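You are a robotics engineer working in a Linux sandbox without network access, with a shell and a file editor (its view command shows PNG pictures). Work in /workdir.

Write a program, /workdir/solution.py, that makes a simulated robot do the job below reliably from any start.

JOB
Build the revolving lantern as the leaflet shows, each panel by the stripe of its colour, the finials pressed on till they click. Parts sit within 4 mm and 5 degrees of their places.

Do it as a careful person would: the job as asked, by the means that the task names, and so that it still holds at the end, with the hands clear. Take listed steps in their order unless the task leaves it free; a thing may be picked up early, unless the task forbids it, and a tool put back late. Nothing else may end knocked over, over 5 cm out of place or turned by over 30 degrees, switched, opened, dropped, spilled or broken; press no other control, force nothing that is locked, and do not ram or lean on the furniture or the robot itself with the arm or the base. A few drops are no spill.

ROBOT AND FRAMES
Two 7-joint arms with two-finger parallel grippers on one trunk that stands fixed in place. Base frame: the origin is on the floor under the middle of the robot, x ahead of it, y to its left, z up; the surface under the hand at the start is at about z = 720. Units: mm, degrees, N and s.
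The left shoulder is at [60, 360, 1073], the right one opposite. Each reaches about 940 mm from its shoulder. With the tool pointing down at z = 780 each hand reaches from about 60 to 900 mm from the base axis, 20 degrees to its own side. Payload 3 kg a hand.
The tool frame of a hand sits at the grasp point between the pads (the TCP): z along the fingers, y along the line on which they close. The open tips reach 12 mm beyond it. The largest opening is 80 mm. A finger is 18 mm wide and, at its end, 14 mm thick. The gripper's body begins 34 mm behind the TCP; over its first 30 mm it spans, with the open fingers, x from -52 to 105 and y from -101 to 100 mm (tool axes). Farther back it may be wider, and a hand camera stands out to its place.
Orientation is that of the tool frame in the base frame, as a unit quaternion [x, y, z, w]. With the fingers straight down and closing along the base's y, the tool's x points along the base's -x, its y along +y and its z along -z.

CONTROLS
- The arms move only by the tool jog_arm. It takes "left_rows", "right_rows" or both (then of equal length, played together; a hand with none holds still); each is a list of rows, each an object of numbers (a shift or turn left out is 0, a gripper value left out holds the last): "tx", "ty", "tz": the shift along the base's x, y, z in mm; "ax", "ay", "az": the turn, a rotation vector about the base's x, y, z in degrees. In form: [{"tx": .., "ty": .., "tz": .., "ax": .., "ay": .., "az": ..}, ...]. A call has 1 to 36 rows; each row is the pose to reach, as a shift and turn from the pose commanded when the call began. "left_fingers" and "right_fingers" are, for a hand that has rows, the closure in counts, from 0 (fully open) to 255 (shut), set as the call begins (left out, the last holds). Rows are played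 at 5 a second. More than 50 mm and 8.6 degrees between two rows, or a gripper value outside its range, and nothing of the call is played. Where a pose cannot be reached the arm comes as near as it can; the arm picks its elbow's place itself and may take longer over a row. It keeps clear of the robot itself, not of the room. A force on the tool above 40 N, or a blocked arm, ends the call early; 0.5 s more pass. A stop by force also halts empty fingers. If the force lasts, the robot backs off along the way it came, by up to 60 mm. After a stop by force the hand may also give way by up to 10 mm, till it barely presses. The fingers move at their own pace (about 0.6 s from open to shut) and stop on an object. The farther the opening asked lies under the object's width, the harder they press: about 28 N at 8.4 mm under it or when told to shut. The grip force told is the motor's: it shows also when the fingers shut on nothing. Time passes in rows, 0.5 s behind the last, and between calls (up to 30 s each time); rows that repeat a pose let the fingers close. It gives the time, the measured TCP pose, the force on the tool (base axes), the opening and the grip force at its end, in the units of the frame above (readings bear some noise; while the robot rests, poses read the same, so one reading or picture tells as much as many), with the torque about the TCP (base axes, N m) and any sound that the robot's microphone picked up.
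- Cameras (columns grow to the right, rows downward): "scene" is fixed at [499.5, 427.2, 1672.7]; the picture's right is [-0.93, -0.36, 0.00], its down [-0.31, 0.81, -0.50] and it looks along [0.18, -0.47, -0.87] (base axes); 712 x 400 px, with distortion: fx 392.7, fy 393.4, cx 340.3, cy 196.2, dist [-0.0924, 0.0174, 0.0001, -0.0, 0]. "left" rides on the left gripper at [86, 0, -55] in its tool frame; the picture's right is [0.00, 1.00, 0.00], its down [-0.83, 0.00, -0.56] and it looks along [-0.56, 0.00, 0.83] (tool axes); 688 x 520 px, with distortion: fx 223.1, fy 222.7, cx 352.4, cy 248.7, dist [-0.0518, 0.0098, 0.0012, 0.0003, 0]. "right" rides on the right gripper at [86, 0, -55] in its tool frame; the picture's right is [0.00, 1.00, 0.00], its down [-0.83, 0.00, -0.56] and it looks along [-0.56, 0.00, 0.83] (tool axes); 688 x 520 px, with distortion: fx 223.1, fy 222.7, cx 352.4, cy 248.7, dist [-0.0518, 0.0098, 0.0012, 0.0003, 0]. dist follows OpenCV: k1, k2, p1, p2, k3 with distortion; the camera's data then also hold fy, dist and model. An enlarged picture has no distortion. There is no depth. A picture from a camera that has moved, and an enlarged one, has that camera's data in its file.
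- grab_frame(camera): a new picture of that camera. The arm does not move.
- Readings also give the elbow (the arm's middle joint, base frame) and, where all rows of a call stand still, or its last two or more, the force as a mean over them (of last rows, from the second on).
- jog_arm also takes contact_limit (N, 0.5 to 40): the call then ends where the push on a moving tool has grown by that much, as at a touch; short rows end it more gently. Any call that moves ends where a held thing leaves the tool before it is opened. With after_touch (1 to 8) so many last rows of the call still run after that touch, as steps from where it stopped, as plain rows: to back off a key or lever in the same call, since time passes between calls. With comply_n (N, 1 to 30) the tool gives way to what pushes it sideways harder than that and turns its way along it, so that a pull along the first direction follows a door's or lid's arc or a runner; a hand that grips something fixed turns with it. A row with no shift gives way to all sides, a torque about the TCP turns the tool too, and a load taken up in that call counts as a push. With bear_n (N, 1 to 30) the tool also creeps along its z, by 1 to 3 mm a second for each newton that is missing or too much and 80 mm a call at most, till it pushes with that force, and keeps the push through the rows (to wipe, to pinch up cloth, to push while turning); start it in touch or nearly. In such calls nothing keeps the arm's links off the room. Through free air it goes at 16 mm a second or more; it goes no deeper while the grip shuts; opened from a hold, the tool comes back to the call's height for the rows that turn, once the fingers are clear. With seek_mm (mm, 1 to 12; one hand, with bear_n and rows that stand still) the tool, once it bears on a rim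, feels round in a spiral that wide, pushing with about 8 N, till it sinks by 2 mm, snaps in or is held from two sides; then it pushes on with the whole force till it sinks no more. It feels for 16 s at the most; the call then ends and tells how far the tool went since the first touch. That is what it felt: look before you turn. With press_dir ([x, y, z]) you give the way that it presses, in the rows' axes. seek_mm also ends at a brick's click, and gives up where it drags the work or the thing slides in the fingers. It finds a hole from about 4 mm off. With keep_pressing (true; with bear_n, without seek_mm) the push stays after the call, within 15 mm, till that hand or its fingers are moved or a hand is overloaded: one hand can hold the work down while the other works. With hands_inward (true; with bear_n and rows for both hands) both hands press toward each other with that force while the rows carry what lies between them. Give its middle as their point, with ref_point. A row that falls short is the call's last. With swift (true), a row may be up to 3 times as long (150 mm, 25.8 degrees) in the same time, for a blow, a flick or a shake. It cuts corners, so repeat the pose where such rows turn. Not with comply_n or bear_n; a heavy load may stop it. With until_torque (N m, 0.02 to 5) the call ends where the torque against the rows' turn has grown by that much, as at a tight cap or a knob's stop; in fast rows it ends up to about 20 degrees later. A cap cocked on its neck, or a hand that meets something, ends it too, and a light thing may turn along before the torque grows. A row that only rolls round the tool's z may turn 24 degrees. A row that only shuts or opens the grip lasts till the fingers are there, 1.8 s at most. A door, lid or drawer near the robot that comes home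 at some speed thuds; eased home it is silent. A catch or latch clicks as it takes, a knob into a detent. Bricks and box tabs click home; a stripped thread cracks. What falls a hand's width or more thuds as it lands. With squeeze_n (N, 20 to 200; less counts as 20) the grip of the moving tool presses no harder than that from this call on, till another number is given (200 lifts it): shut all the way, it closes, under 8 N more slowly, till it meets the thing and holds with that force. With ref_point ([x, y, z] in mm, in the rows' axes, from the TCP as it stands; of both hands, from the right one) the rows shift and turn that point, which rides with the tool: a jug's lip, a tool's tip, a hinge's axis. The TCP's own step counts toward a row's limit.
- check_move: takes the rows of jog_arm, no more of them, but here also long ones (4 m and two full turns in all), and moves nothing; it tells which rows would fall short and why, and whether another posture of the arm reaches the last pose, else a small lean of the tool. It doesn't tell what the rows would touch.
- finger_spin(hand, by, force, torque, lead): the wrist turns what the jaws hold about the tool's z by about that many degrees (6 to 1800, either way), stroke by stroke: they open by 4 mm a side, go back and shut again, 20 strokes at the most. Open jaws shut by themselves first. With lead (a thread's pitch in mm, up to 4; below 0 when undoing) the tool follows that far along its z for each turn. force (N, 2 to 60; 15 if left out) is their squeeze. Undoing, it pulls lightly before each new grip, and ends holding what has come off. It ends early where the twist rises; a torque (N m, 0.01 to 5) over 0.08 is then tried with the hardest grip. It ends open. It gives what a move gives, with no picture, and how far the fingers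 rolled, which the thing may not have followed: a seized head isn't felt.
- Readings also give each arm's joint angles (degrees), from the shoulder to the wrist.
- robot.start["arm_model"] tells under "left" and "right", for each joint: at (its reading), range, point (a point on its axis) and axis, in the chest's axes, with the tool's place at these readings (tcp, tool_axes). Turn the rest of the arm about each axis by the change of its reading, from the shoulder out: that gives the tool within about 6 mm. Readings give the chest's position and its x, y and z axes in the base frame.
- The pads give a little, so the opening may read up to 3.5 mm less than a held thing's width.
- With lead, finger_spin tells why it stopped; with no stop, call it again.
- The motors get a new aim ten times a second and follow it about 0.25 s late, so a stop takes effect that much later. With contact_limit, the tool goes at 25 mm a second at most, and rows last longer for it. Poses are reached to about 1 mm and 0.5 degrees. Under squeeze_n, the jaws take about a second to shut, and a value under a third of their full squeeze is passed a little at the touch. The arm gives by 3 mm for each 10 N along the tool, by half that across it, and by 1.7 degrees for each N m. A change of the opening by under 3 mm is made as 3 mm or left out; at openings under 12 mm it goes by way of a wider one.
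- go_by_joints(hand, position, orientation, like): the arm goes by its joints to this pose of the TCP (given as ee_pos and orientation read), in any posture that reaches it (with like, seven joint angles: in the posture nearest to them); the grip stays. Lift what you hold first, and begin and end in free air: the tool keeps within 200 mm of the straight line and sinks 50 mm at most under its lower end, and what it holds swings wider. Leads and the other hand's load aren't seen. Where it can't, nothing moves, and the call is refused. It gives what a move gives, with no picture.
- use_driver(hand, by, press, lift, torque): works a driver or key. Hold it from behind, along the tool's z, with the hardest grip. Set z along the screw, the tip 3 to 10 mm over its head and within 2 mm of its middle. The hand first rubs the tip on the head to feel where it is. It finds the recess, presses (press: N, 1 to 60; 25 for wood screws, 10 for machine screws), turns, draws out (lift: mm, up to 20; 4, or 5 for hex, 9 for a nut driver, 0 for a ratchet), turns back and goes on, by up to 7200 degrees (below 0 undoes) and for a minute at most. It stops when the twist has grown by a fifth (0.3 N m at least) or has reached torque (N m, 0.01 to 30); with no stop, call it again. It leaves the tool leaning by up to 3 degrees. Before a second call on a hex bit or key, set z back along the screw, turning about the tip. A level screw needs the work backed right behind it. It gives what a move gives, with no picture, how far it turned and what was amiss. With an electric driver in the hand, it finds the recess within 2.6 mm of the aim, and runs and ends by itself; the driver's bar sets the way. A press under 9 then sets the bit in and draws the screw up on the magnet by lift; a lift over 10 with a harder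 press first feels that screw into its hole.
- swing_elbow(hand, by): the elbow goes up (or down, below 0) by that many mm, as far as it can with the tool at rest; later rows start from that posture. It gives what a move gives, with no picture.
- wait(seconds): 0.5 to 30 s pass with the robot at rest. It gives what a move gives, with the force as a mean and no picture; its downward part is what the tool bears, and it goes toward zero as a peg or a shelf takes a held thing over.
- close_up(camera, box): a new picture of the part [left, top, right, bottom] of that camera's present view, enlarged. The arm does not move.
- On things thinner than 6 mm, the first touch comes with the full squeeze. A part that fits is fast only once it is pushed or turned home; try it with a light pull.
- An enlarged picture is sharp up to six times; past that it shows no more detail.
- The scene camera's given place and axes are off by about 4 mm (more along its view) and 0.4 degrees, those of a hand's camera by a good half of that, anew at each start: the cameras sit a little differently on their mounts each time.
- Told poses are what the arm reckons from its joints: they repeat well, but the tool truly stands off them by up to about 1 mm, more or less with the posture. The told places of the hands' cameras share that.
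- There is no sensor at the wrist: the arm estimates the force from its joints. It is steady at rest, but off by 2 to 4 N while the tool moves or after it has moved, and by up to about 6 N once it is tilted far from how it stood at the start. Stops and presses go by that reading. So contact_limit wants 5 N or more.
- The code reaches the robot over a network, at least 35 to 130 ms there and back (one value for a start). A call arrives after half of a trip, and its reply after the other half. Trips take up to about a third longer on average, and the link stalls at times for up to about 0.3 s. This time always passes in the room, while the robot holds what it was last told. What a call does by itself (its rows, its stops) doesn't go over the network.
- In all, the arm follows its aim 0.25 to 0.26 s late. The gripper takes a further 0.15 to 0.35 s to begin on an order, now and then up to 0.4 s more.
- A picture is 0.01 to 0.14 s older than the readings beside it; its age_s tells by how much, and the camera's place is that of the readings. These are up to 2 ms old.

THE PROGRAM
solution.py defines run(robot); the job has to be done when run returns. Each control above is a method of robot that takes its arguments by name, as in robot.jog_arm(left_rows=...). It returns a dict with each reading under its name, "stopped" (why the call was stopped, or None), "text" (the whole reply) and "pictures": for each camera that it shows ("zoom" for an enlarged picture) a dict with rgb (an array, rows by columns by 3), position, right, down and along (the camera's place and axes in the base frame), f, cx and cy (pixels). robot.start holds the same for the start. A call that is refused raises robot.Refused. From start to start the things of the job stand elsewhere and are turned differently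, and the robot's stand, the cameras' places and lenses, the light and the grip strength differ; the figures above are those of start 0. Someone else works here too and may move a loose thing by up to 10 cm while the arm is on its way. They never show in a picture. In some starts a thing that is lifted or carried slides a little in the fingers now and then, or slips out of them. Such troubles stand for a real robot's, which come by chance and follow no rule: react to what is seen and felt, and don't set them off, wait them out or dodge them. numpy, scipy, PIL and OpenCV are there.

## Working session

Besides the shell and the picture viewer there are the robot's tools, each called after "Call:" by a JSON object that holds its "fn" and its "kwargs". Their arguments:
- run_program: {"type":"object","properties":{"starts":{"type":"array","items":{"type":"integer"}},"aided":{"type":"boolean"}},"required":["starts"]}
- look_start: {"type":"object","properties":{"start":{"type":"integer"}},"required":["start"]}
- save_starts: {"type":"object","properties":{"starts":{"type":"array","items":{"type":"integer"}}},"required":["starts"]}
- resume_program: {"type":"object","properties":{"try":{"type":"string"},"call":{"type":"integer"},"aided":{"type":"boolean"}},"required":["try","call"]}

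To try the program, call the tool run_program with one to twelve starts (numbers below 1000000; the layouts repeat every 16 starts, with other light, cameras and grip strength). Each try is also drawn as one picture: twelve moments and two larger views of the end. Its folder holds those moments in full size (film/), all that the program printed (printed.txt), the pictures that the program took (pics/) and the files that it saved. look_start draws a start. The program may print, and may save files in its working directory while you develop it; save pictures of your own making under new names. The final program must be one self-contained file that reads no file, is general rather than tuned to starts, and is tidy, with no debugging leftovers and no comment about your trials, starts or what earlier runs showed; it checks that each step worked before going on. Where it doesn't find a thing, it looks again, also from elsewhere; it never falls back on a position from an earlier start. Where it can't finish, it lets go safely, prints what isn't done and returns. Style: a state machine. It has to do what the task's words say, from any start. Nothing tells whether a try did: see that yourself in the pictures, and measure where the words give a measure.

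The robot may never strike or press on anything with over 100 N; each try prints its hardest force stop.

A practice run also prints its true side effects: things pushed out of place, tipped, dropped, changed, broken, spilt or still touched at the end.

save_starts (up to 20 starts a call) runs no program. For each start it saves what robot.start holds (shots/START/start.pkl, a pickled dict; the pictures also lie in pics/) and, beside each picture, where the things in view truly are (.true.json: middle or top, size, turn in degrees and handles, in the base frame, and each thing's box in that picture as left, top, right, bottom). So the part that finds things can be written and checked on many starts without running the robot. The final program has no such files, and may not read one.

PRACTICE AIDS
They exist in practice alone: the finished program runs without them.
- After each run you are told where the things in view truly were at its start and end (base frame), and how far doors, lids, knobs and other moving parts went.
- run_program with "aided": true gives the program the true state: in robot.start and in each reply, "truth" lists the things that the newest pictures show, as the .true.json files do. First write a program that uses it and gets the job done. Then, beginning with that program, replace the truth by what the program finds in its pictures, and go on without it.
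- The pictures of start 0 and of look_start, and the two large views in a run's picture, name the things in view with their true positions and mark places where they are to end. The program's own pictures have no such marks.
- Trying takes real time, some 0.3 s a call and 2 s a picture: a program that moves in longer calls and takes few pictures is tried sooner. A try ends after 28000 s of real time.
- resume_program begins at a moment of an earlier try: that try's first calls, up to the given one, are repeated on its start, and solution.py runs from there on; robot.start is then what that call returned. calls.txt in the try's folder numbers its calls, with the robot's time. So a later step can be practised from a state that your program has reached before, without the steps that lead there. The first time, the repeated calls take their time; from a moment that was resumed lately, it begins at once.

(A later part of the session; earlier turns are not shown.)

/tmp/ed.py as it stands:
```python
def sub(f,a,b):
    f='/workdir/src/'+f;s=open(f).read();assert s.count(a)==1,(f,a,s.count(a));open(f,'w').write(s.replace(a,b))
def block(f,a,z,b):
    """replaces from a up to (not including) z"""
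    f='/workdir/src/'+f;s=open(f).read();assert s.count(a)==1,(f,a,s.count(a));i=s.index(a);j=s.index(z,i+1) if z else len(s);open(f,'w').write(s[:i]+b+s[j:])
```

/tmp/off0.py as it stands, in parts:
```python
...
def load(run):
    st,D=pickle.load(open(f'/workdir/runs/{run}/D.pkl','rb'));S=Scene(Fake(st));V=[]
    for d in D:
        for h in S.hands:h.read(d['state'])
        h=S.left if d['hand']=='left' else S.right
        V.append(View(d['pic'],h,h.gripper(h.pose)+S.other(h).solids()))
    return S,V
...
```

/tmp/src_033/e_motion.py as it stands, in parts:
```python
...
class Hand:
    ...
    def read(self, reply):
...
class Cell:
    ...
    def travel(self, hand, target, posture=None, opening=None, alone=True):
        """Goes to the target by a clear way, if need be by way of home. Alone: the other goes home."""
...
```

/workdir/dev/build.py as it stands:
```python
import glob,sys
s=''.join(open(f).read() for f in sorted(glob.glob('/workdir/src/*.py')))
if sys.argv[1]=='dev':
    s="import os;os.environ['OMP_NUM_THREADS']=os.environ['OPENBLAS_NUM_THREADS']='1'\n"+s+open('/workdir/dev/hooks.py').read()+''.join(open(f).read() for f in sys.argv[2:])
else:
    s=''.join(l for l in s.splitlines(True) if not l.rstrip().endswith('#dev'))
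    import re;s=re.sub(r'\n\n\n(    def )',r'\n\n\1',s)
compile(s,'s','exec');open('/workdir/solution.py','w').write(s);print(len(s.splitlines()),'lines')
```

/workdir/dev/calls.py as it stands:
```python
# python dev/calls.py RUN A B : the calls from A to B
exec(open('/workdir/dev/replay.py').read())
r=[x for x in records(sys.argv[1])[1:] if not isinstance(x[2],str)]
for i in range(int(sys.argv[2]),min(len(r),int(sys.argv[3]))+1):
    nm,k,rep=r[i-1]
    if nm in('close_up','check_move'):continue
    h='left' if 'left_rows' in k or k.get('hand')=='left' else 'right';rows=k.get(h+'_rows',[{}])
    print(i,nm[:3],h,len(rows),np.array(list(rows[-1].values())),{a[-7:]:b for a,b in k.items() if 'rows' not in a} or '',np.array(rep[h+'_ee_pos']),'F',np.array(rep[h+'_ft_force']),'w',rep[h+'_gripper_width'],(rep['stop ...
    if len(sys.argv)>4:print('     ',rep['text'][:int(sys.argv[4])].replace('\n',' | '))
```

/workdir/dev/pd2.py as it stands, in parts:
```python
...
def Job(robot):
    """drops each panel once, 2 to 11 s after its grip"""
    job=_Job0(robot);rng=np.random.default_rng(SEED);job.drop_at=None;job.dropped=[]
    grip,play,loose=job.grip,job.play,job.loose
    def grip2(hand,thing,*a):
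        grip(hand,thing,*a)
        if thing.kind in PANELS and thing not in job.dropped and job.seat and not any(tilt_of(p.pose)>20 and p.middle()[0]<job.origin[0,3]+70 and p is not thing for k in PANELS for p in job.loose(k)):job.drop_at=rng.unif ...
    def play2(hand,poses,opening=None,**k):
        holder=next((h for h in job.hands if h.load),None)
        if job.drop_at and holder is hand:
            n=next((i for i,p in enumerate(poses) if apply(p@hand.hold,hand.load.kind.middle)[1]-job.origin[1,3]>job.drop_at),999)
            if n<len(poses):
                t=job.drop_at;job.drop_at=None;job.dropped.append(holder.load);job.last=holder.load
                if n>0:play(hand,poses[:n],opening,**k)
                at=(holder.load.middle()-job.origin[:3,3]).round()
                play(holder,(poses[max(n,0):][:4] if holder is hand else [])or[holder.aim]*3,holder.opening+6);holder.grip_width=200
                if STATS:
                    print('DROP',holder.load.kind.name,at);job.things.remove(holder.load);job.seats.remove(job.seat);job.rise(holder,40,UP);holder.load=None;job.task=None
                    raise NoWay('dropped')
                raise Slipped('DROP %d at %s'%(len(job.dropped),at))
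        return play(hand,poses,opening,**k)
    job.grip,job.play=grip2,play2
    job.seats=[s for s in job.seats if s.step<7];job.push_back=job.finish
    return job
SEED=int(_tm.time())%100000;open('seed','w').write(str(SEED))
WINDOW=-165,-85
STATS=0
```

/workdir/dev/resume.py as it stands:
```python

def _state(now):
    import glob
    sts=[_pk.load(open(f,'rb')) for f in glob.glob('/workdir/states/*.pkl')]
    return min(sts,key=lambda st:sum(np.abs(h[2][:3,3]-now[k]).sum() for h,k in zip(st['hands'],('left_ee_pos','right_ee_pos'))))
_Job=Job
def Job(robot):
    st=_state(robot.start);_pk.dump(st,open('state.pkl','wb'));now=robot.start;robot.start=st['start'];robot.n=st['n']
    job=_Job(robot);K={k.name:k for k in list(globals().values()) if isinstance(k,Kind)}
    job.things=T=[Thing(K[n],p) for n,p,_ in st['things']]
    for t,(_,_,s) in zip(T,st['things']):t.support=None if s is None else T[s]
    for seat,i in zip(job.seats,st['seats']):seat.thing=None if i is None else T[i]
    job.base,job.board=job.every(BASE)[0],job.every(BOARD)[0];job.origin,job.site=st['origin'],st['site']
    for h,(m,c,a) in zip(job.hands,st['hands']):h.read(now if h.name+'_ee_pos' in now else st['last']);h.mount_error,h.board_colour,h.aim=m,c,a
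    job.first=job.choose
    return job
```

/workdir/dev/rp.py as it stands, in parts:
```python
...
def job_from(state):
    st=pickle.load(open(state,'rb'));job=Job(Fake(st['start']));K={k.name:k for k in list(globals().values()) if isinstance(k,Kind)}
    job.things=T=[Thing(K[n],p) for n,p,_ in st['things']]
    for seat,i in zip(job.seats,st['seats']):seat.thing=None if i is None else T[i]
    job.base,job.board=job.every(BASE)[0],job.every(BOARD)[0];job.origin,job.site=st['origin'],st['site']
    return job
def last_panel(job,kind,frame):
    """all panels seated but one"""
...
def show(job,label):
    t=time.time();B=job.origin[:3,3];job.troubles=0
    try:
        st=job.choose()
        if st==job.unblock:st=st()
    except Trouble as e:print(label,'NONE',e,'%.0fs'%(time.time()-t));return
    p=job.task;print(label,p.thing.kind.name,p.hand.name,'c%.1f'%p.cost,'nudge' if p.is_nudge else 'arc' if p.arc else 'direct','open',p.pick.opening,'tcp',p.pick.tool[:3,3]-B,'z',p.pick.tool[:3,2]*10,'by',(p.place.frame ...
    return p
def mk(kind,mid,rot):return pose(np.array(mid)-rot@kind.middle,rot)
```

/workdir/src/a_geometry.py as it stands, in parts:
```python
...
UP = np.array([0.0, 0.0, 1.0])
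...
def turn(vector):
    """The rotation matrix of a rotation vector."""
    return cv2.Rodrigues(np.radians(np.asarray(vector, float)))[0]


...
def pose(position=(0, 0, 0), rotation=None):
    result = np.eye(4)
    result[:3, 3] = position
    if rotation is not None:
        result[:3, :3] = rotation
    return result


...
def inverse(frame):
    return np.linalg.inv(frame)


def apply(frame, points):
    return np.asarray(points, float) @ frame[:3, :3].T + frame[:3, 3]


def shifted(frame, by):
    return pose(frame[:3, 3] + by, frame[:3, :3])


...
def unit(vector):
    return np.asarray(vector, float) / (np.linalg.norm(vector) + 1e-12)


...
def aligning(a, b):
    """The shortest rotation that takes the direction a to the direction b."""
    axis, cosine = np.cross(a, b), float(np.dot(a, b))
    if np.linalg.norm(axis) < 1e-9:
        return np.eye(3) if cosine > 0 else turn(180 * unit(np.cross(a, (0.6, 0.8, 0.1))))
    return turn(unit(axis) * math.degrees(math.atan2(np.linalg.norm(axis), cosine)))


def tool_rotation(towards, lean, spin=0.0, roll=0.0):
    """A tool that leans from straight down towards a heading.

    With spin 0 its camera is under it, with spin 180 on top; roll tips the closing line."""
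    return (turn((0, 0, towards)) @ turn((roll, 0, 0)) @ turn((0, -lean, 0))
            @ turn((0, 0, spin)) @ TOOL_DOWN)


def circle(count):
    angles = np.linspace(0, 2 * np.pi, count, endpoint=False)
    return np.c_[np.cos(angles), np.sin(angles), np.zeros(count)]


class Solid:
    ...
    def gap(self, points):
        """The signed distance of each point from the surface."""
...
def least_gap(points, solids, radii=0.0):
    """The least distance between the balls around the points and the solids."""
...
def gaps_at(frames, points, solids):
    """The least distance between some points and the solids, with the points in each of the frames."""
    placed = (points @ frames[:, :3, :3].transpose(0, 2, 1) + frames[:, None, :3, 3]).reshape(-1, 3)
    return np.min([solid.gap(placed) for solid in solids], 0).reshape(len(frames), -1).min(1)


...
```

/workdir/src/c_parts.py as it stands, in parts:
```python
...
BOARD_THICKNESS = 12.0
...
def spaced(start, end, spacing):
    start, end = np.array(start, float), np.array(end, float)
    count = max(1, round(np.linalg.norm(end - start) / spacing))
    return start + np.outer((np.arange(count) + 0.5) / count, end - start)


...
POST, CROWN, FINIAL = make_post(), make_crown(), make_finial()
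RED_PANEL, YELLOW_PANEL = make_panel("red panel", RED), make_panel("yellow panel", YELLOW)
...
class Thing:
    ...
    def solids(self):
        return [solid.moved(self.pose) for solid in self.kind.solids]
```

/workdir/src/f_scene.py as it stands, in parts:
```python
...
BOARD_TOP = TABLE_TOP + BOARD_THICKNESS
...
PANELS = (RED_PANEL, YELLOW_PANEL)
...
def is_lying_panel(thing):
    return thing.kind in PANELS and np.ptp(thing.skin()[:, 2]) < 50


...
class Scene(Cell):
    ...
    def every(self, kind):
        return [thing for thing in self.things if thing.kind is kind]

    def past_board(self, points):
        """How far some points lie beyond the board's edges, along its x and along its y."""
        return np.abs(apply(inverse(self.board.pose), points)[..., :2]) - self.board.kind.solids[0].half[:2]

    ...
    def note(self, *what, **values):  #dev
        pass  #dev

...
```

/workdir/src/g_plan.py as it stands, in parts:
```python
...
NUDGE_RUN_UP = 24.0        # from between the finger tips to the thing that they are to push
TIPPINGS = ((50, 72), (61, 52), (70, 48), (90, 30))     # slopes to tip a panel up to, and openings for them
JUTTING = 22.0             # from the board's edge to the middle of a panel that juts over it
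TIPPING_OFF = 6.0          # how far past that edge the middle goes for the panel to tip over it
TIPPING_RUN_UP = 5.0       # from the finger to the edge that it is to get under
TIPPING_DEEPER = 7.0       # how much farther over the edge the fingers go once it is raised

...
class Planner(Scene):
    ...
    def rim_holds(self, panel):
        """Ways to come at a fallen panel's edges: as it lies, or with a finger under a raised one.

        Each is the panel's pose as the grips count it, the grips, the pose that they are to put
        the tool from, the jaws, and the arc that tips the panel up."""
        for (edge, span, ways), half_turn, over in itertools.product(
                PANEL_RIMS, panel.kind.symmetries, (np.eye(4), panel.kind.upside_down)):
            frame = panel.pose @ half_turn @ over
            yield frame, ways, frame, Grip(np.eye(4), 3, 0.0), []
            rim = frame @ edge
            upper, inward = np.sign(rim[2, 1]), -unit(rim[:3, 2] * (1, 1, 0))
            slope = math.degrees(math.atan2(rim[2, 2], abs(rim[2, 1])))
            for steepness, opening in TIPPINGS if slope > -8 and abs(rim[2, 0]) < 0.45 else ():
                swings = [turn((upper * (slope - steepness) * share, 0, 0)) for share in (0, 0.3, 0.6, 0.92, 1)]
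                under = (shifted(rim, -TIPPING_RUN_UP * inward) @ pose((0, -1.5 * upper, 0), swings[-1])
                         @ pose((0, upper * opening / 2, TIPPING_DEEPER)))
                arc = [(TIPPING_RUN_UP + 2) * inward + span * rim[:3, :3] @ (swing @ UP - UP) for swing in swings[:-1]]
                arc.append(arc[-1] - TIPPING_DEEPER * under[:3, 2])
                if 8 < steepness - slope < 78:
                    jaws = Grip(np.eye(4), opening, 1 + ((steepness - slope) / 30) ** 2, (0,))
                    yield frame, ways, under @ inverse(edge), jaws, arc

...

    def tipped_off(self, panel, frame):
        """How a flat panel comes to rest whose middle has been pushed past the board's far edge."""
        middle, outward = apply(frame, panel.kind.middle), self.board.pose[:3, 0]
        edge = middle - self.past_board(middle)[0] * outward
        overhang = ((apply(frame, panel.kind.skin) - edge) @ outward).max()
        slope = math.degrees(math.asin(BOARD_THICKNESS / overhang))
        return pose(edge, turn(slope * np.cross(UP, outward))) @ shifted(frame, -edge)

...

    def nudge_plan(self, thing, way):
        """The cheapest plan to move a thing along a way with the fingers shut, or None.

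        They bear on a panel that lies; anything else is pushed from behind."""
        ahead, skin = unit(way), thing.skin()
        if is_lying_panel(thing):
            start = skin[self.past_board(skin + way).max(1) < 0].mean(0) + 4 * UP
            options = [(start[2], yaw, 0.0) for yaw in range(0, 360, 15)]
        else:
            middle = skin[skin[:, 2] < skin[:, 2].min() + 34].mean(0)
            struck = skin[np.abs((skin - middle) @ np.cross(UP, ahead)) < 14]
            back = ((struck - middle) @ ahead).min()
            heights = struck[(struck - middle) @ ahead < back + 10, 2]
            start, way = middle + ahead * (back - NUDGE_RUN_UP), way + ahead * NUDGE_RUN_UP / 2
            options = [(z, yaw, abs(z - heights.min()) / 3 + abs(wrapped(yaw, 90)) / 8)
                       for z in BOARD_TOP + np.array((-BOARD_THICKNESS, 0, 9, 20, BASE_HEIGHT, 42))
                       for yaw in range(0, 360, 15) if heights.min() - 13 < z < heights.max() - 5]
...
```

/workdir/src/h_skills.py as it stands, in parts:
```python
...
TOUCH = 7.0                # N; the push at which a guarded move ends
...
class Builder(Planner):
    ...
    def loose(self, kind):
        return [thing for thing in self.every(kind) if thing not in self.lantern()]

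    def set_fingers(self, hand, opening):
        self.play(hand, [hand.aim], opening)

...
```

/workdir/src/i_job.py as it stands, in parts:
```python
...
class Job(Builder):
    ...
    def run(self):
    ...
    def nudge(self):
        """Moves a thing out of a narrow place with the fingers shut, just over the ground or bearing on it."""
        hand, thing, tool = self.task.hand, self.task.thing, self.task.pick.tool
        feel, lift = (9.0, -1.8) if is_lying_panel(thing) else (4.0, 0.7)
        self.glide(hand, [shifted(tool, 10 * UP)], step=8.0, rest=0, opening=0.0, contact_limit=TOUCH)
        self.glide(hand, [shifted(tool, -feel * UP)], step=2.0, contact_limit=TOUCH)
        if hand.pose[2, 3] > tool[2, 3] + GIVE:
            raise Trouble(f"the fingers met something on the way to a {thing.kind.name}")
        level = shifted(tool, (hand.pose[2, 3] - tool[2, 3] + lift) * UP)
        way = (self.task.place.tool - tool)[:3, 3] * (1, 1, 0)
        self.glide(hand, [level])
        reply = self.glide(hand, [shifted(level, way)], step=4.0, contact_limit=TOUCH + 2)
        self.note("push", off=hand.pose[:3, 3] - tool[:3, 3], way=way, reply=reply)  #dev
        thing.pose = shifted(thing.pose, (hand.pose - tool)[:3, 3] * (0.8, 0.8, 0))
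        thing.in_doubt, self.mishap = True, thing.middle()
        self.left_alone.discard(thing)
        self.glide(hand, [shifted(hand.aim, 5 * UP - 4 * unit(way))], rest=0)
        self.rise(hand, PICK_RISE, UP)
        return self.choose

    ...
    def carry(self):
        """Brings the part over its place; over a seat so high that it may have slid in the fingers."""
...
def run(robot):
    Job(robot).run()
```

```bash
cd /workdir && sed -i 's/^TIPPING_DEEPER = 7.0 /TIPPING_DEEPER = 9.0 /' src/g_plan.py && python - <<'E'
s=open('/workdir/dev/pd2.py').read()
s=s.replace("if apply(p@hand.hold,hand.load.kind.middle)[1]-job.origin[1,3]>job.drop_at)","if (apply(p@hand.hold,hand.load.kind.middle)[1:]-job.origin[1:3,3]>(job.drop_at,101)).all())")
s=s.replace("thing not in job.dropped and job.seat and","thing not in job.dropped and job.seat and sum(len(job.loose(k)) for k in PANELS)<=LAST and")
s=s.replace("WINDOW=-165,-85","WINDOW=-500,-499\nLAST=1")
open('/workdir/dev/pd2.py','w').write(s)
E
python dev/build.py dev dev/resume.py dev/pd2.py
```

```text
2997 lines
```

Call:
{"fn": "resume_program", "kwargs": {"try": "028_start76", "call": 318}}

```text
start 76: the program ran to its end; ended at 1139 s after 390 calls; force stops 0; side effects: none; picture: runs/038_start76/film.png
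truly, at the start (base frame, mm): lantern post middle [615.0, 170.0, 811.0], turned -90.0 degrees; red lantern panel middle [782.0, -405.0, 791.0], turned -90.0 degrees; lantern post middle [615.0, 120.0, 811.0], turned -90.0 degrees; yellow lantern panel middle [717.0, -405.0, 791.0], turned -90.0 degrees; lantern post middle [615.0, 70.0, 811.0], turned -90.0 degrees; red lantern panel middle [717.0, -542.0, 791.0], turned -90.0 degrees; lantern post middle [615.0, 20.0, 811.0], turned -90.0 degrees; yellow lantern panel middle [782.0, -542.0, 791.0], turned -90.0 degrees; battery tea light middle [562.0, -120.0, 749.0], turned 178.0 degrees; battery tea light middle [548.0, -239.0, 744.0], turned -28.0 degrees; lantern spindle middle [615.0, 220.0, 791.0], turned -90.0 degrees; carp carousel middle [838.0, -402.0, 766.0], turned -161.0 degrees; lantern crown middle [760.0, 90.0, 744.0], turned -90.0 degrees; gilt finial middle [637.0, -118.0, 741.0], turned -148.0 degrees; gilt finial middle [610.0, -150.0, 744.0], turned -90.0 degrees; gilt finial middle [649.0, -222.0, 741.0], turned 175.0 degrees
truly, at the end (base frame, mm): lantern post middle [702.0, -122.0, 819.0], turned -90.0 degrees; red lantern panel middle [892.0, -405.0, 731.0], turned -86.0 degrees; lantern post middle [818.0, -238.0, 819.0], turned 178.0 degrees; yellow lantern panel middle [760.0, -123.0, 819.0], turned 0.0 degrees; lantern post middle [818.0, -122.0, 819.0], turned 180.0 degrees; red lantern panel middle [818.0, -180.0, 819.0], turned -90.0 degrees; lantern post middle [702.0, -238.0, 819.0], turned -90.0 degrees; yellow lantern panel middle [760.0, -238.0, 819.0], turned 0.0 degrees; battery tea light middle [759.0, -150.0, 771.0], turned 173.0 degrees; battery tea light middle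 [759.0, -211.0, 771.0], turned -171.0 degrees; lantern spindle middle [760.0, -180.0, 798.0], turned -56.0 degrees; carp carousel middle [760.0, -180.0, 838.0], turned -114.0 degrees; lantern crown middle [760.0, 90.0, 744.0], turned -90.0 degrees; gilt finial middle [576.0, -312.0, 744.0], turned -106.0 degrees; gilt finial middle [610.0, -150.0, 744.0], turned -90.0 degrees; gilt finial middle [686.0, 218.0, 744.0], turned 32.0 degrees
Trouble: DROP 1 at [  24. -225.   99.].
Trouble: the fingers didn't close on a red panel.
Trouble: the fingers didn't close on a red panel.
Trouble: no red panel can be brought to its place.
Not in place: red panel.
```

```bash
cd /workdir; sed -n '/DROP 1/,$p' runs/038_start76/log.txt | grep -v "around\|lined\|lower left" | cut -c1-220; grep "task" runs/038_start76/log.txt | head -4 | cut -c1-200
```

```text
#410 PRINT Trouble: DROP 1 at [  24. -225.   99.].
#410 recover
#421 find red panel [  22.6 -218.8  235.3] tilt 2 quality 0.00
#421 find red panel [  87.5 -224.6    8.4] tilt 78 score 0.85 quality 0.89
#421 found red panel [  87.5 -224.6    8.4] tilt 78 q 0.89
#431 task red panel [  87.5 -224.6    8.4] tilt 78 right c19.6 to [-57.7   0.2  77.8] tilt 0 z [ 3.4  0.  -9.4] [  0.   0. -10.] t=736 real=623 cpu=24
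#434 confirm quality 0.90 moved [-0.1  0.3  0.8]
#437 grip width 0.00
#438 PRINT Trouble: the fingers didn't close on a red panel.
#438 recover
#449 find red panel [  93.6 -225.1    1.5] tilt 90 quality 0.88
#449 found red panel [  93.6 -225.1    1.5] tilt 90 q 0.88
#457 unblock
#457 task red panel [  93.6 -225.1    1.5] tilt 90 right c0.4 to [ 185.5 -222.2    1.5] tilt 90 z [  0.   0. -10.] [  0.   0. -10.] t=790 real=690 cpu=29
#459 confirm quality 0.83 moved [-1.1 -0.1  0.8]
   #461 jog_arm stopped=stopped in row 10 (right hand): the force on the tool changed by as mu heard=None
   #463 jog_arm stopped=stopped in row 6 (right hand): the force on the tool changed by as muc heard=None
#463 push off [15.5  0.2 -3.9] way [34.1  0.1 -0. ] F [-1.4 -0.5  3.3]
#473 find red panel [ 106.7 -225.7    1.3] tilt 90 quality 0.89
#473 found red panel [ 106.7 -225.7    1.3] tilt 90 q 0.89
#481 unblock
#481 task red panel [ 106.7 -225.7    1.3] tilt 90 right c0.9 to [ 186.6 -222.4    1.3] tilt 90 z [ 2.6  0.  -9.7] [ 2.6  0.  -9.7] t=820 real=723 cpu=33
#483 confirm quality 0.88 moved [-0.1  0.2  0.5]
   #485 jog_arm stopped=stopped in row 11 (right hand): the force on the tool changed by as mu heard=None
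   #487 jog_arm stopped=stopped in row 4 (right hand): the force on the tool changed by as muc heard=None
#487 push off [ 5.7 -0.2 -2.8] way [21.1 -0.3 -0. ] F [ 0.8 -0.9  2.8]
#497 find red panel [ 111.4 -225.9    1.3] tilt 90 quality 0.88
#497 found red panel [ 111.4 -225.9    1.3] tilt 90 q 0.88
#505 unblock
#505 task red panel [ 111.4 -225.9    1.3] tilt 90 right c1.1 to [ 185.3 -222.8    1.4] tilt 90 z [ 2.2 -1.3 -9.7] [ 2.2 -1.3 -9.7] t=851 real=774 cpu=37
#508 elbow by 22.57 left 3.37
#509 confirm quality 0.89 moved [-0.2  0.9 -0. ]
   #511 jog_arm stopped=stopped in row 11 (right hand): the force on the tool changed by as mu heard=None
   #513 jog_arm stopped=stopped in row 5 (right hand): the force on the tool changed by as muc heard=None
#513 push off [ 9.7  0.1 -2.6] way [15.2 -0.9 -0. ] F [ 0.8 -0.4  1.2]
#525 find red panel [ 121.7 -225.9    1.2] tilt 78 quality 0.92
#525 found red panel [ 121.7 -225.9    1.2] tilt 78 q 0.92
#533 task red panel [ 121.7 -225.9    1.2] tilt 78 right c12.8 to [-57.7   0.2  27.8] tilt 0 z [ 3.4  0.3 -9.4] [  0.   0. -10.] t=890 real=835 cpu=42
#536 confirm quality 0.77 moved [ 1.3 -0.8 -0.4]
#539 grip width 0.00
#540 PRINT Trouble: the fingers didn't close on a red panel.
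#540 recover
#551 find red panel [ 131.9 -225.8   -0.6] tilt 80 quality 0.89
#551 found red panel [ 131.9 -225.8   -0.6] tilt 80 q 0.89
#559 unblock
#559 task red panel [ 131.9 -225.8   -0.6] tilt 80 right c2.3 to [ 202.  -222.5  -10.9] tilt 80 z [ 2.2  1.3 -9.7] [ 2.2  1.3 -9.7] t=934 real=901 cpu=48
#561 confirm quality 0.92 moved [-0.6 -0.4  0.5]
#565 push off [12.7  0.4 -8.7] way [12.6  0.4 -0. ] F [-3.8  0.8  4.5]
#575 find red panel [ 140.3 -226.6   -1.6] tilt 81 quality 0.88
#575 found red panel [ 140.3 -226.6   -1.6] tilt 81 q 0.88
#583 unblock
#583 task red panel [ 140.3 -226.6   -1.6] tilt 81 right c4.3 to [ 186.5 -223.3  -10.7] tilt 81 z [ 2.6  0.  -9.7] [ 2.6  0.  -9.7] t=964 real=953 cpu=51
#585 confirm quality 0.91 moved [-0.3  0.7  0.4]
   #589 jog_arm stopped=stopped in row 5 (right hand): the force on the tool changed by as muc heard=None
#589 push off [-10.2  -0.3  -5.4] way [-11.7  -0.7  -0. ] F [2.1 1.  1.3]
#599 find red panel [ 131.7 -226.    -0.6] tilt 80 quality 0.90
#599 found red panel [ 131.7 -226.    -0.6] tilt 80 q 0.90
#607 unblock
#607 task red panel [ 131.7 -226.    -0.6] tilt 80 right c4.1 to [ 201.7 -222.6  -10.8] tilt 80 z [ 2.5  0.7 -9.7] [ 2.5  0.7 -9.7] t=994 real=997 cpu=56
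#609 confirm quality 0.89 moved [ 1.1 -0.1  0.9]
   #613 jog_arm stopped=stopped in row 4 (right hand): the force on the tool changed by as muc heard=None
#613 push off [ 9.1 -0.4 -8.9] way [10.9  0.  -0. ] F [-1.4  0.5  1.1]
#624 find red panel [ 141.  -227.1   -1.5] tilt 81 quality 0.87
#624 found red panel [ 141.  -227.1   -1.5] tilt 81 q 0.87
#632 unblock
#632 task red panel [ 141.  -227.1   -1.5] tilt 81 right c4.8 to [ 187.2 -223.8  -10.6] tilt 81 z [ 2.5 -0.7 -9.7] [ 2.5 -0.7 -9.7] t=1025 real=1043 cpu=61
#634 confirm quality 0.90 moved [-0.2 -0.2  0.7]
#638 push off [-10.1   1.6  -6.2] way [-11.8   0.2  -0. ] F [ 4.2 -0.3  7.9]
#649 find red panel [ 132.9 -224.9   -0.4] tilt 80 quality 0.90
#649 found red panel [ 132.9 -224.9   -0.4] tilt 80 q 0.90
#657 unblock
#657 task red panel [ 132.9 -224.9   -0.4] tilt 80 right c4.7 to [ 202.8 -220.4  -10.4] tilt 80 z [ 1.3  2.2 -9.7] [ 1.3  2.2 -9.7] t=1054 real=1091 cpu=68
#659 confirm quality 0.82 moved [-1.   0.4 -0.1]
#663 push off [13.3 -0.2 -8.2] way [13.1 -0.4  0. ] F [-4.3  0.6  6. ]
#674 find red panel [ 142.4 -224.5   -1.8] tilt 81 quality 0.87
#674 found red panel [ 142.4 -224.5   -1.8] tilt 81 q 0.87
#682 unblock
#682 task red panel [ 142.4 -224.5   -1.8] tilt 81 right c5.9 to [ 188.5 -219.8  -11. ] tilt 81 z [ 3.5  3.5 -8.7] [ 3.5  3.5 -8.7] t=1088 real=1137 cpu=73
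#685 confirm quality 0.89 moved [0.4 0.5 1.1]
   #687 jog_arm stopped=stopped in row 11 (right hand): the force on the tool changed by as mu heard=None
#689 push off [-11.7  -0.1  -5.7] way [-12.4  -0.5  -0. ] F [3.3 0.4 4.6]
#701 find red panel [ 133.8 -225.1   -0.4] tilt 80 quality 0.89
#701 found red panel [ 133.8 -225.1   -0.4] tilt 80 q 0.89
#709 unblock
#709 PRINT Trouble: no red panel can be brought to its place.
#709 finish
#710 PRINT Not in place: red panel.
end t=1138 real=1195 cpu=77
#320 task red panel [ -42.2 -362.8   59. ] tilt 2 right c4.7 to [58.3  0.7 28.6] tilt 0 z [-0.3  3.4 -9.4] [ 0.   3.4 -9.4] t=0 real=0 cpu=1
#347 task yellow panel [ -43.2 -225.6   58.3] tilt 2 right c1.6 to [ 0.6 57.1 27.8] tilt 0 z [ -0.3  -0.  -10. ] [ -0.  -0. -10.] t=599 real=166 cpu=4
#376 task yellow panel [  22.7 -362.6   58.2] tilt 2 right c1.4 to [  0.6 -57.7  28. ] tilt 0 z [ -0.3  -0.  -10. ] [  0.  -0. -10.] t=648 real=338 cpu=7
#403 task red panel [  22.4 -225.3   59.1] tilt 1 right c2.3 to [-57.7   0.2  27.8] tilt 0 z [ -0.2  -0.  -10. ] [  0.   0. -10.] t=690 real=496 cpu=9
```

```bash
cd /workdir && python dev/calls.py 038_start76 113 118; python dev/calls.py 038_start76 215 220; python dev/calls.py 038_start76 139 144; echo; python dev/calls.py 036_start76 86 92; ls runs/038_start76/pics | wc -l; ls runs/038_start76/pics | sed -n '100,140p' | tr '\n' ' '; ls runs/038_start76/film
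```

```text
113 jog right 19 [ -14.3  -66.3  -99.6   30.5    1.7 -126. ] {'fingers': 102} [ 794.3 -458.1  800.2] F [-0.1 -0.3  0.3] w 47.5  
115 jog right 7 [ 11.8   0.4 -37.4   0.   -0.    0. ] {'t_limit': 8.0} [ 806.1 -457.   762.5] F [0.  0.7 1.2] w 47.5  
116 jog right 34 [76.2  0.6 73.4 -0.   0.   0. ] {'t_limit': 14.0} [ 882.4 -456.3  836.5] F [-0.3  0.3 -0.1] w 47.5  
117 jog right 1 [0. 0. 0. 0. 0. 0.] {'fingers': 255} [ 882.9 -456.8  836. ] F [ 0.   0.  -0.3] w 0.0  
118 jog right 1 [0. 0. 0. 0. 0. 0.] {'fingers': 104} [ 882.9 -456.8  836. ] F [ 0.   0.1 -0.1] w 47.3  
215 jog right 12 [-17.7 -42.  -81.2  21.9  -0.8 -69.1] {'fingers': 102} [ 827.6 -409.8  795. ] F [ 0.   0.7 -1.3] w 48.0  
217 jog right 7 [ 13.2   0.2 -38.6   0.1  -0.1  -0. ] {'t_limit': 8.0} [ 840.7 -409.6  756.8] F [-0.5  1.3  1.4] w 47.8  
218 jog right 34 [76.3  3.5 74.8  0.   0.   0. ] {'t_limit': 14.0} [ 917.  -406.3  831.6] F [0.9 1.3 0.1] w 48.0  
219 jog right 1 [0. 0. 0. 0. 0. 0.] {'fingers': 255} [ 917.  -406.3  831.7] F [0.9 1.3 0.2] w 0.0  
220 jog right 1 [0. 0. 0. 0. 0. 0.] {'fingers': 102} [ 917.  -406.3  831.6] F [0.9 1.4 0.1] w 48.2  
140 jog right 4 [ -1.1  -0.1 -29.2  -0.    0.    0. ] {'t_limit': 7.0, 'fingers': 255} [ 818.7 -405.1  761.5] F [-0.1 -0.6 -0.4] w 0.0  
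141 jog right 11 [  0.   0. -19.   0.   0.   0.] {'t_limit': 7.0} [ 818.6 -405.   747.4] F [-1.   0.1  1.6] w 0.0 row 10 (right hand): the force on the tool change 
142 jog right 2 [-0.3 -0.1 -1.8 -0.2  0.  -0.2]  [ 818.8 -405.   747.3] F [-2.1  0.4  4.5] w 0.0  
143 jog right 10 [33.8  0.1 -0.8  0.1 -0.1  0.2] {'t_limit': 9.0} [ 833.8 -404.9  747.5] F [-1.4 -0.5  3.3] w 0.0 row 6 (right hand): the force on the tool changed 
144 jog right 1 [-4. -0.  5.  0.  0.  0.]  [ 829.  -404.8  749.3] F [2.1 0.1 0.5] w 0.0  

86 jog right 16 [ -63.6 -159.6  -92.2   39.   -15.1  -66.7] {'fingers': 25} [ 696.5 -281.5  818.5] F [-0.2  1.3  0. ] w 72.2  
88 jog right 7 [ 19.6  12.8 -32.7  -0.1  -0.1  -0. ] {'t_limit': 8.0} [ 715.9 -269.1  785.5] F [-1.5  0.7  0.5] w 72.2  
89 jog right 30 [47.6  1.4 77.   0.   0.   0. ] {'t_limit': 14.0} [ 763.4 -267.5  862.4] F [-0.6 -0.4  0.5] w 72.2  
90 jog right 1 [0. 0. 0. 0. 0. 0.] {'fingers': 255} [ 762.4 -268.4  862.3] F [-2.7 -0.2 -0.3] w 2.4  
91 jog right 5 [-23.7  -7.2  31.4   0.    0.    0. ] {'t_limit': 14.0} [ 740.1 -274.6  893.7] F [ 0.9  1.3 -1.1] w 2.2  
92 jog right 18 [ 79.1  46.4 138.8  60.6  42.1   8.5]  [ 819.  -228.6 1032.6] F [-0.5  0.8 -0.7] w 2.2  
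366
498_zoom.png 500_zoom.json 500_zoom.png 501_zoom.json 501_zoom.png 502_zoom.json 502_zoom.png 504_zoom.json 504_zoom.png 513_zoom.json 513_zoom.png 514_zoom.json 514_zoom.png 515_zoom.json 515_zoom.png 516_zoom.json 516_zoom.png 518_zoom.json 518_zoom.png 519_zoom.json 519_zoom.png 521_zoom.json 521_zoom.png 522_zoom.json 522_zoom.png 523_zoom.json 523_zoom.png 525_zoom.json 525_zoom.png 526_zoom.json 526_zoom.png 527_zoom.json 527_zoom.png 529_zoom.json 529_zoom.png 537_zoom.json 537_zoom.png 538_zoom.json 538_zoom.png 539_zoom.json 539_zoom.png 00_553s.png
01_584s.png
02_648s.png
03_685s.png
04_724s.png
05_764s.png
06_848s.png
07_897s.png
08_946s.png
09_1000s.png
10_1113s.png
11_1139s.png
```

```bash
cd /workdir && python - <<'E'
exec(open('/workdir/dev/ed.py').read())
block('g_plan.py','    def tipped_off(self, panel, frame):','    def nudge_plan(self, thing, way):','''    def brinks(self, panel, level):
        """Shifts of a level panel after which it juts over the board's edge or tips over the far one.

        Each comes with the pose in which the panel is left."""
        middle, outward = apply(level, panel.kind.middle), self.board.pose[:3, 0]
        x, y, z = apply(inverse(self.board.pose), middle)
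        depth, width, _ = self.board.kind.solids[0].half
        steps = np.arange(-240, 241, 20)
        ends = [(x + step, side * (width - JUTTING)) for step in steps for side in (1, -1) if abs(x + step) < depth]
        ends += [(end, y + step) for step in steps for end in (JUTTING - depth, depth + TIPPING_OFF)
                 if abs(y + step) < width]
        overhang = ((apply(level, panel.kind.skin) - middle) @ outward).max() + TIPPING_OFF
        tipping = turn(math.degrees(math.asin(BOARD_THICKNESS / overhang)) * np.cross(UP, outward))
        for end in ends:
            way = apply(self.board.pose, (*end, z)) - middle
            brink = middle - TIPPING_OFF * outward
            yield way, pose(brink + way, tipping if end[0] > depth else None) @ shifted(level, -brink)

    def panel_nudges(self, panel):
        """Runs of pushes that bare an edge of a fallen panel, and the pose that each leads to.

        One that leans goes a little way along its foot, and one that lies high a little any way."""
        frame, middle, normal = panel.pose, panel.middle(), panel.pose[:3, 1]
        if panel.skin()[:, 2].max() > BOARD_TOP + 16:
            ways = circle(12) if is_lying_panel(panel) else np.outer((1, -1), unit(np.cross(UP, normal)))
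            runs = [([length * way], shifted(frame, length * way)) for length in (25, 40) for way in ways]
        else:
            levelling = aligning(normal * np.sign(normal[2]), UP)
            frame = pose((*middle[:2], BOARD_TOP + 1.5), levelling) @ shifted(frame, -middle)
            runs = [(ways, end) for way, end in self.brinks(panel, frame)
                    for ways in ([way], [way * (0, 1, 0), way * (1, 0, 0)], [way * (1, 0, 0), way * (0, 1, 0)])
                    if 3 < np.linalg.norm(ways, axis=1).min() and np.linalg.norm(way) < 260]
        skin, chosen = apply(frame, panel.kind.skin[::2]) + UP, []
        others = [solid for solid in self.solids(panel, *self.every(FINIAL)) if solid.gap(skin).min() < 260]
        tightest = min(least_gap(skin, others), 1.0) - 1.5
        for ways, end in sorted(runs, key=lambda run: np.sum(40 + np.linalg.norm(run[0], axis=1))):
            stops = np.cumsum([0 * UP] + ways, 0)
            path = np.array([pose(point) for leg in zip(stops, stops[1:]) for point in spaced(*leg, 4)])
            if all(end is not other for _, other in chosen) and gaps_at(path, skin, others).min() > tightest:
                chosen.append((ways, end))
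        return chosen

''')
sub('g_plan.py','TIPPING_OFF = 6.0 ','TIPPING_OFF = 3.0 ')
sub('g_plan.py','''                if 8 < steepness - slope < 78:
''','''                if slope + 8 < steepness < 62 + slope * 0.55:
''')
sub('g_plan.py','''            start = skin[self.past_board(skin + way).max(1) < 0].mean(0) + 4 * UP
''','''            start = skin[self.past_board(skin + way).max(1) < 0].mean(0) + 4 * UP
            way = way + DRAG_LAG * ahead
''')
sub('g_plan.py','''TIPPINGS = (''','''DRAG_LAG = 3.0             # how far a panel stays behind the fingers that bear on it
TIPPINGS = (''')
sub('i_job.py','''        feel, lift = (9.0, -1.8) if is_lying_panel(thing) else (4.0, 0.7)
''','''        feel, lift, force = (16.0, -1.5, 20.0) if is_lying_panel(thing) else (4.0, 0.7, TOUCH + 2)
''')
sub('i_job.py','''step=4.0, contact_limit=TOUCH + 2)
        self.note("push"''','''step=4.0, contact_limit=force)
        self.note("push"''')
E
sed -n 26,33p src/a_geometry.py; sed -n 90,97p src/a_geometry.py
cat > /tmp/t7.py <<'E'
exec(open('/workdir/dev/rp.py').read())
for shift in (((0,0,0),(50,100,0))[int(sys.argv[1])],):
  for mid,yaw in [((108,-236),-176),((93.4,-224),-90),((117,-287),-62),((84.6,-150),-174)]:
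    job=job_from('/workdir/states/028_start76_320.pkl')
    for t in job.things:t.pose=shifted(t.pose,shift)
    job.origin=job.site=shifted(job.origin,shift);B=job.origin[:3,3]
    f=last_panel(job,RED_PANEL,mk(RED_PANEL,B+(*mid,1.9),turn((0,0,yaw))@turn((90,0,0))))
    for _ in range(3):
        runs=job.panel_nudges(f)
        p=show(job,str(B[:2])+str(f.middle()-B)+' %d'%len(runs))
        if not p or not p.is_nudge:break
        way=(p.place.frame-p.pick.frame)[:3,3];way-=3*unit(way)
        ways,end=min(runs,key=lambda r:np.linalg.norm(r[0][0]-way))
        f.pose=end if len(ways)==1 else shifted(f.pose,way)
E
(timeout 560 python /tmp/t7.py 0 > /tmp/o0 2>&1 & timeout 560 python /tmp/t7.py 1 > /tmp/o1 2>&1; wait); cat /tmp/o0; echo; cat /tmp/o1
```

```text
def pose(position=(0, 0, 0), rotation=None):
    result = np.eye(4)
    result[:3, 3] = position
    if rotation is not None:
        result[:3, :3] = rotation
    return result


def aligning(a, b):
    """The shortest rotation that takes the direction a to the direction b."""
    axis, cosine = np.cross(a, b), float(np.dot(a, b))
    if np.linalg.norm(axis) < 1e-9:
        return np.eye(3) if cosine > 0 else turn(180 * unit(np.cross(a, (0.6, 0.8, 0.1))))
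    return turn(unit(axis) * math.degrees(math.atan2(np.linalg.norm(axis), cosine)))


[ 760.1 -180. ][ 108.  -236.     1.9] 13 red panel right c0.8 nudge open 16 tcp [  82.6 -237.2   20.8] z [ 2.6 -0.3 -9.7] by [16.9 22.4  0. ] 5s
[ 760.1 -180. ][ 123.  -216.     1.3] 11 red panel right c27.9 arc open 52 tcp [  82.  -170.6   31.5] z [ 4.9 -1.3 -8.6] by [-184.7  275.4   77.8] 1s
[ 760.1 -180. ][  93.4 -224.     1.9] 13 red panel right c0.5 nudge open 16 tcp [  60.2 -224.    19.4] z [  0.   0. -10.] by [32.7  0.1 -0. ] 1s
[ 760.1 -180. ][ 123.  -224.     1.4] 11 red panel right c25.7 arc open 52 tcp [  78.2 -276.9   31.8] z [ 4.8 -0.  -8.7] by [-238.6  224.5   78.3] 1s
[ 760.1 -180. ][ 117.  -287.     1.9] 11 red panel right c0.8 nudge open 16 tcp [  88.6 -288.3   20.8] z [ 2.5 -0.5 -9.7] by [  6.6 -83.   -0. ] 6s
[ 760.1 -180. ][ 123.3 -367.     1.5] 9 red panel right c20.6 arc open 72 tcp [ 106.6 -425.2   34.8] z [ 6.5  1.1 -7.6] by [-232.4  339.8   64.7] 3s
[ 760.1 -180. ][  84.6 -150.     1.9] 1 red panel right c6.3 nudge open 16 tcp [  63.5 -129.7   21.3] z [ 3.2  3.8 -8.7] by [  20.6 -252.    -0. ] 5s
[ 760.1 -180. ][ 105.  -399.     1.9] 11 red panel right c25.7 arc open 52 tcp [  70.3 -438.4   20.9] z [ 4.6  2.2 -8.6] by [-156.5  340.9   86.4] 1s

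[810.1 -80. ][ 108.  -236.     1.9] 13 red panel right c6.5 nudge open 16 tcp [  96.4 -215.9   21.3] z [ 5.   0.7 -8.7] by [ -20.1 -166.    -0. ] 21s
[810.1 -80. ][  88.3 -399.     1.9] 12 red panel right c25.5 arc open 52 tcp [  52.2 -437.2   20.9] z [ 4.6  2.1 -8.6] by [-141.8  340.7   86.4] 1s
[810.1 -80. ][  93.4 -224.     1.9] 13 red panel right c4.6 nudge open 16 tcp [  60.3 -212.9   21.3] z [ 4.1 -2.8 -8.7] by [  30.5 -162.9   -0. ] 24s
[810.1 -80. ][ 123.3 -384.     1.3] 11 red panel right c23.1 arc open 72 tcp [  81.9 -436.9   41.3] z [ 6.4 -0.  -7.7] by [-238.8  384.5   78.4] 4s
[810.1 -80. ][ 117.  -287.     1.9] 11 red panel right c5.1 nudge open 16 tcp [  83.9 -279.7   21.3] z [ 4.9 -1.  -8.7] by [   6.5 -103.    -0. ] 9s
[810.1 -80. ][ 123.3 -387.     1.5] 9 red panel right c16.7 arc open 72 tcp [  97.4 -427.5   36.3] z [ 6.5  1.1 -7.6] by [-232.5  359.8   44.7] 1s
[810.1 -80. ][  84.6 -150.     1.9] 1 NONE no red panel can be brought to its place 4s
```

```bash
cd /workdir && python - <<'E'
s=open('/workdir/dev/pd2.py').read()
s=s.replace("    job.grip,job.play=grip2,play2\n","""    carry=job.carry
    def discard():
        if sum(len(job.loose(k)) for k in PANELS)<=LAST or job.dropped:return carry()
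        hand=job.task.hand;job.travel(hand,pose((400,-700,950),tool_rotation(-90,0)));job.set_fingers(hand,30)
        job.things.remove(hand.load);job.seats.remove(job.seat);hand.load=None;return job.choose
    job.grip,job.play,job.carry=grip2,play2,discard
""")
open('/workdir/dev/pd2.py','w').write(s)
E
python dev/build.py dev dev/resume.py dev/pd2.py
```

```text
3001 lines
```

Call:
{"fn": "resume_program", "kwargs": {"try": "028_start76", "call": 318}}

```text
start 76: the program ran to its end; ended at 1096 s after 335 calls; force stops 0; side effects: lantern panel1 on the floor; lantern panel2 on the floor; lantern panel3 on the floor; picture: runs/039_start76/film.png
truly, at the start (base frame, mm): lantern post middle [615.0, 170.0, 811.0], turned -90.0 degrees; red lantern panel middle [782.0, -405.0, 791.0], turned -90.0 degrees; lantern post middle [615.0, 120.0, 811.0], turned -90.0 degrees; yellow lantern panel middle [717.0, -405.0, 791.0], turned -90.0 degrees; lantern post middle [615.0, 70.0, 811.0], turned -90.0 degrees; red lantern panel middle [717.0, -542.0, 791.0], turned -90.0 degrees; lantern post middle [615.0, 20.0, 811.0], turned -90.0 degrees; yellow lantern panel middle [782.0, -542.0, 791.0], turned -90.0 degrees; battery tea light middle [562.0, -120.0, 749.0], turned 178.0 degrees; battery tea light middle [548.0, -239.0, 744.0], turned -28.0 degrees; lantern spindle middle [615.0, 220.0, 791.0], turned -90.0 degrees; carp carousel middle [838.0, -402.0, 766.0], turned -161.0 degrees; lantern crown middle [760.0, 90.0, 744.0], turned -90.0 degrees; gilt finial middle [637.0, -118.0, 741.0], turned -148.0 degrees; gilt finial middle [610.0, -150.0, 744.0], turned -90.0 degrees; gilt finial middle [649.0, -222.0, 741.0], turned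 175.0 degrees
truly, at the end (base frame, mm): lantern post middle [702.0, -122.0, 819.0], turned -90.0 degrees; red lantern panel middle [891.0, -456.0, 732.0], turned -84.0 degrees; lantern post middle [818.0, -238.0, 819.0], turned 178.0 degrees; yellow lantern panel middle [464.0, -700.0, 1.0], turned -90.0 degrees; lantern post middle [818.0, -122.0, 819.0], turned 179.0 degrees; red lantern panel middle [456.0, -528.0, 1.0], turned -178.0 degrees; lantern post middle [702.0, -238.0, 819.0], turned -90.0 degrees; yellow lantern panel middle [336.0, -700.0, 1.0], turned -90.0 degrees; battery tea light middle [759.0, -150.0, 771.0], turned 173.0 degrees; battery tea light middle [759.0, -211.0, 771.0], turned -171.0 degrees; lantern spindle middle [760.0, -180.0, 798.0], turned -56.0 degrees; carp carousel middle [760.0, -180.0, 838.0], turned -114.0 degrees; lantern crown middle [760.0, 90.0, 744.0], turned -90.0 degrees; gilt finial middle [576.0, -312.0, 744.0], turned -106.0 degrees; gilt finial middle [610.0, -150.0, 744.0], turned -90.0 degrees; gilt finial middle [686.0, 218.0, 744.0], turned 32.0 degrees
Trouble: DROP 1 at [  25. -224.   99.].
Trouble: the fingers didn't close on a red panel.
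Trouble: the fingers didn't close on a red panel.
Trouble: the fingers didn't close on a red panel.
Trouble: the fingers didn't close on a red panel.
Trouble: the fingers didn't close on a red panel.
Trouble: no red panel can be brought to its place.
Not in place: red panel.
```

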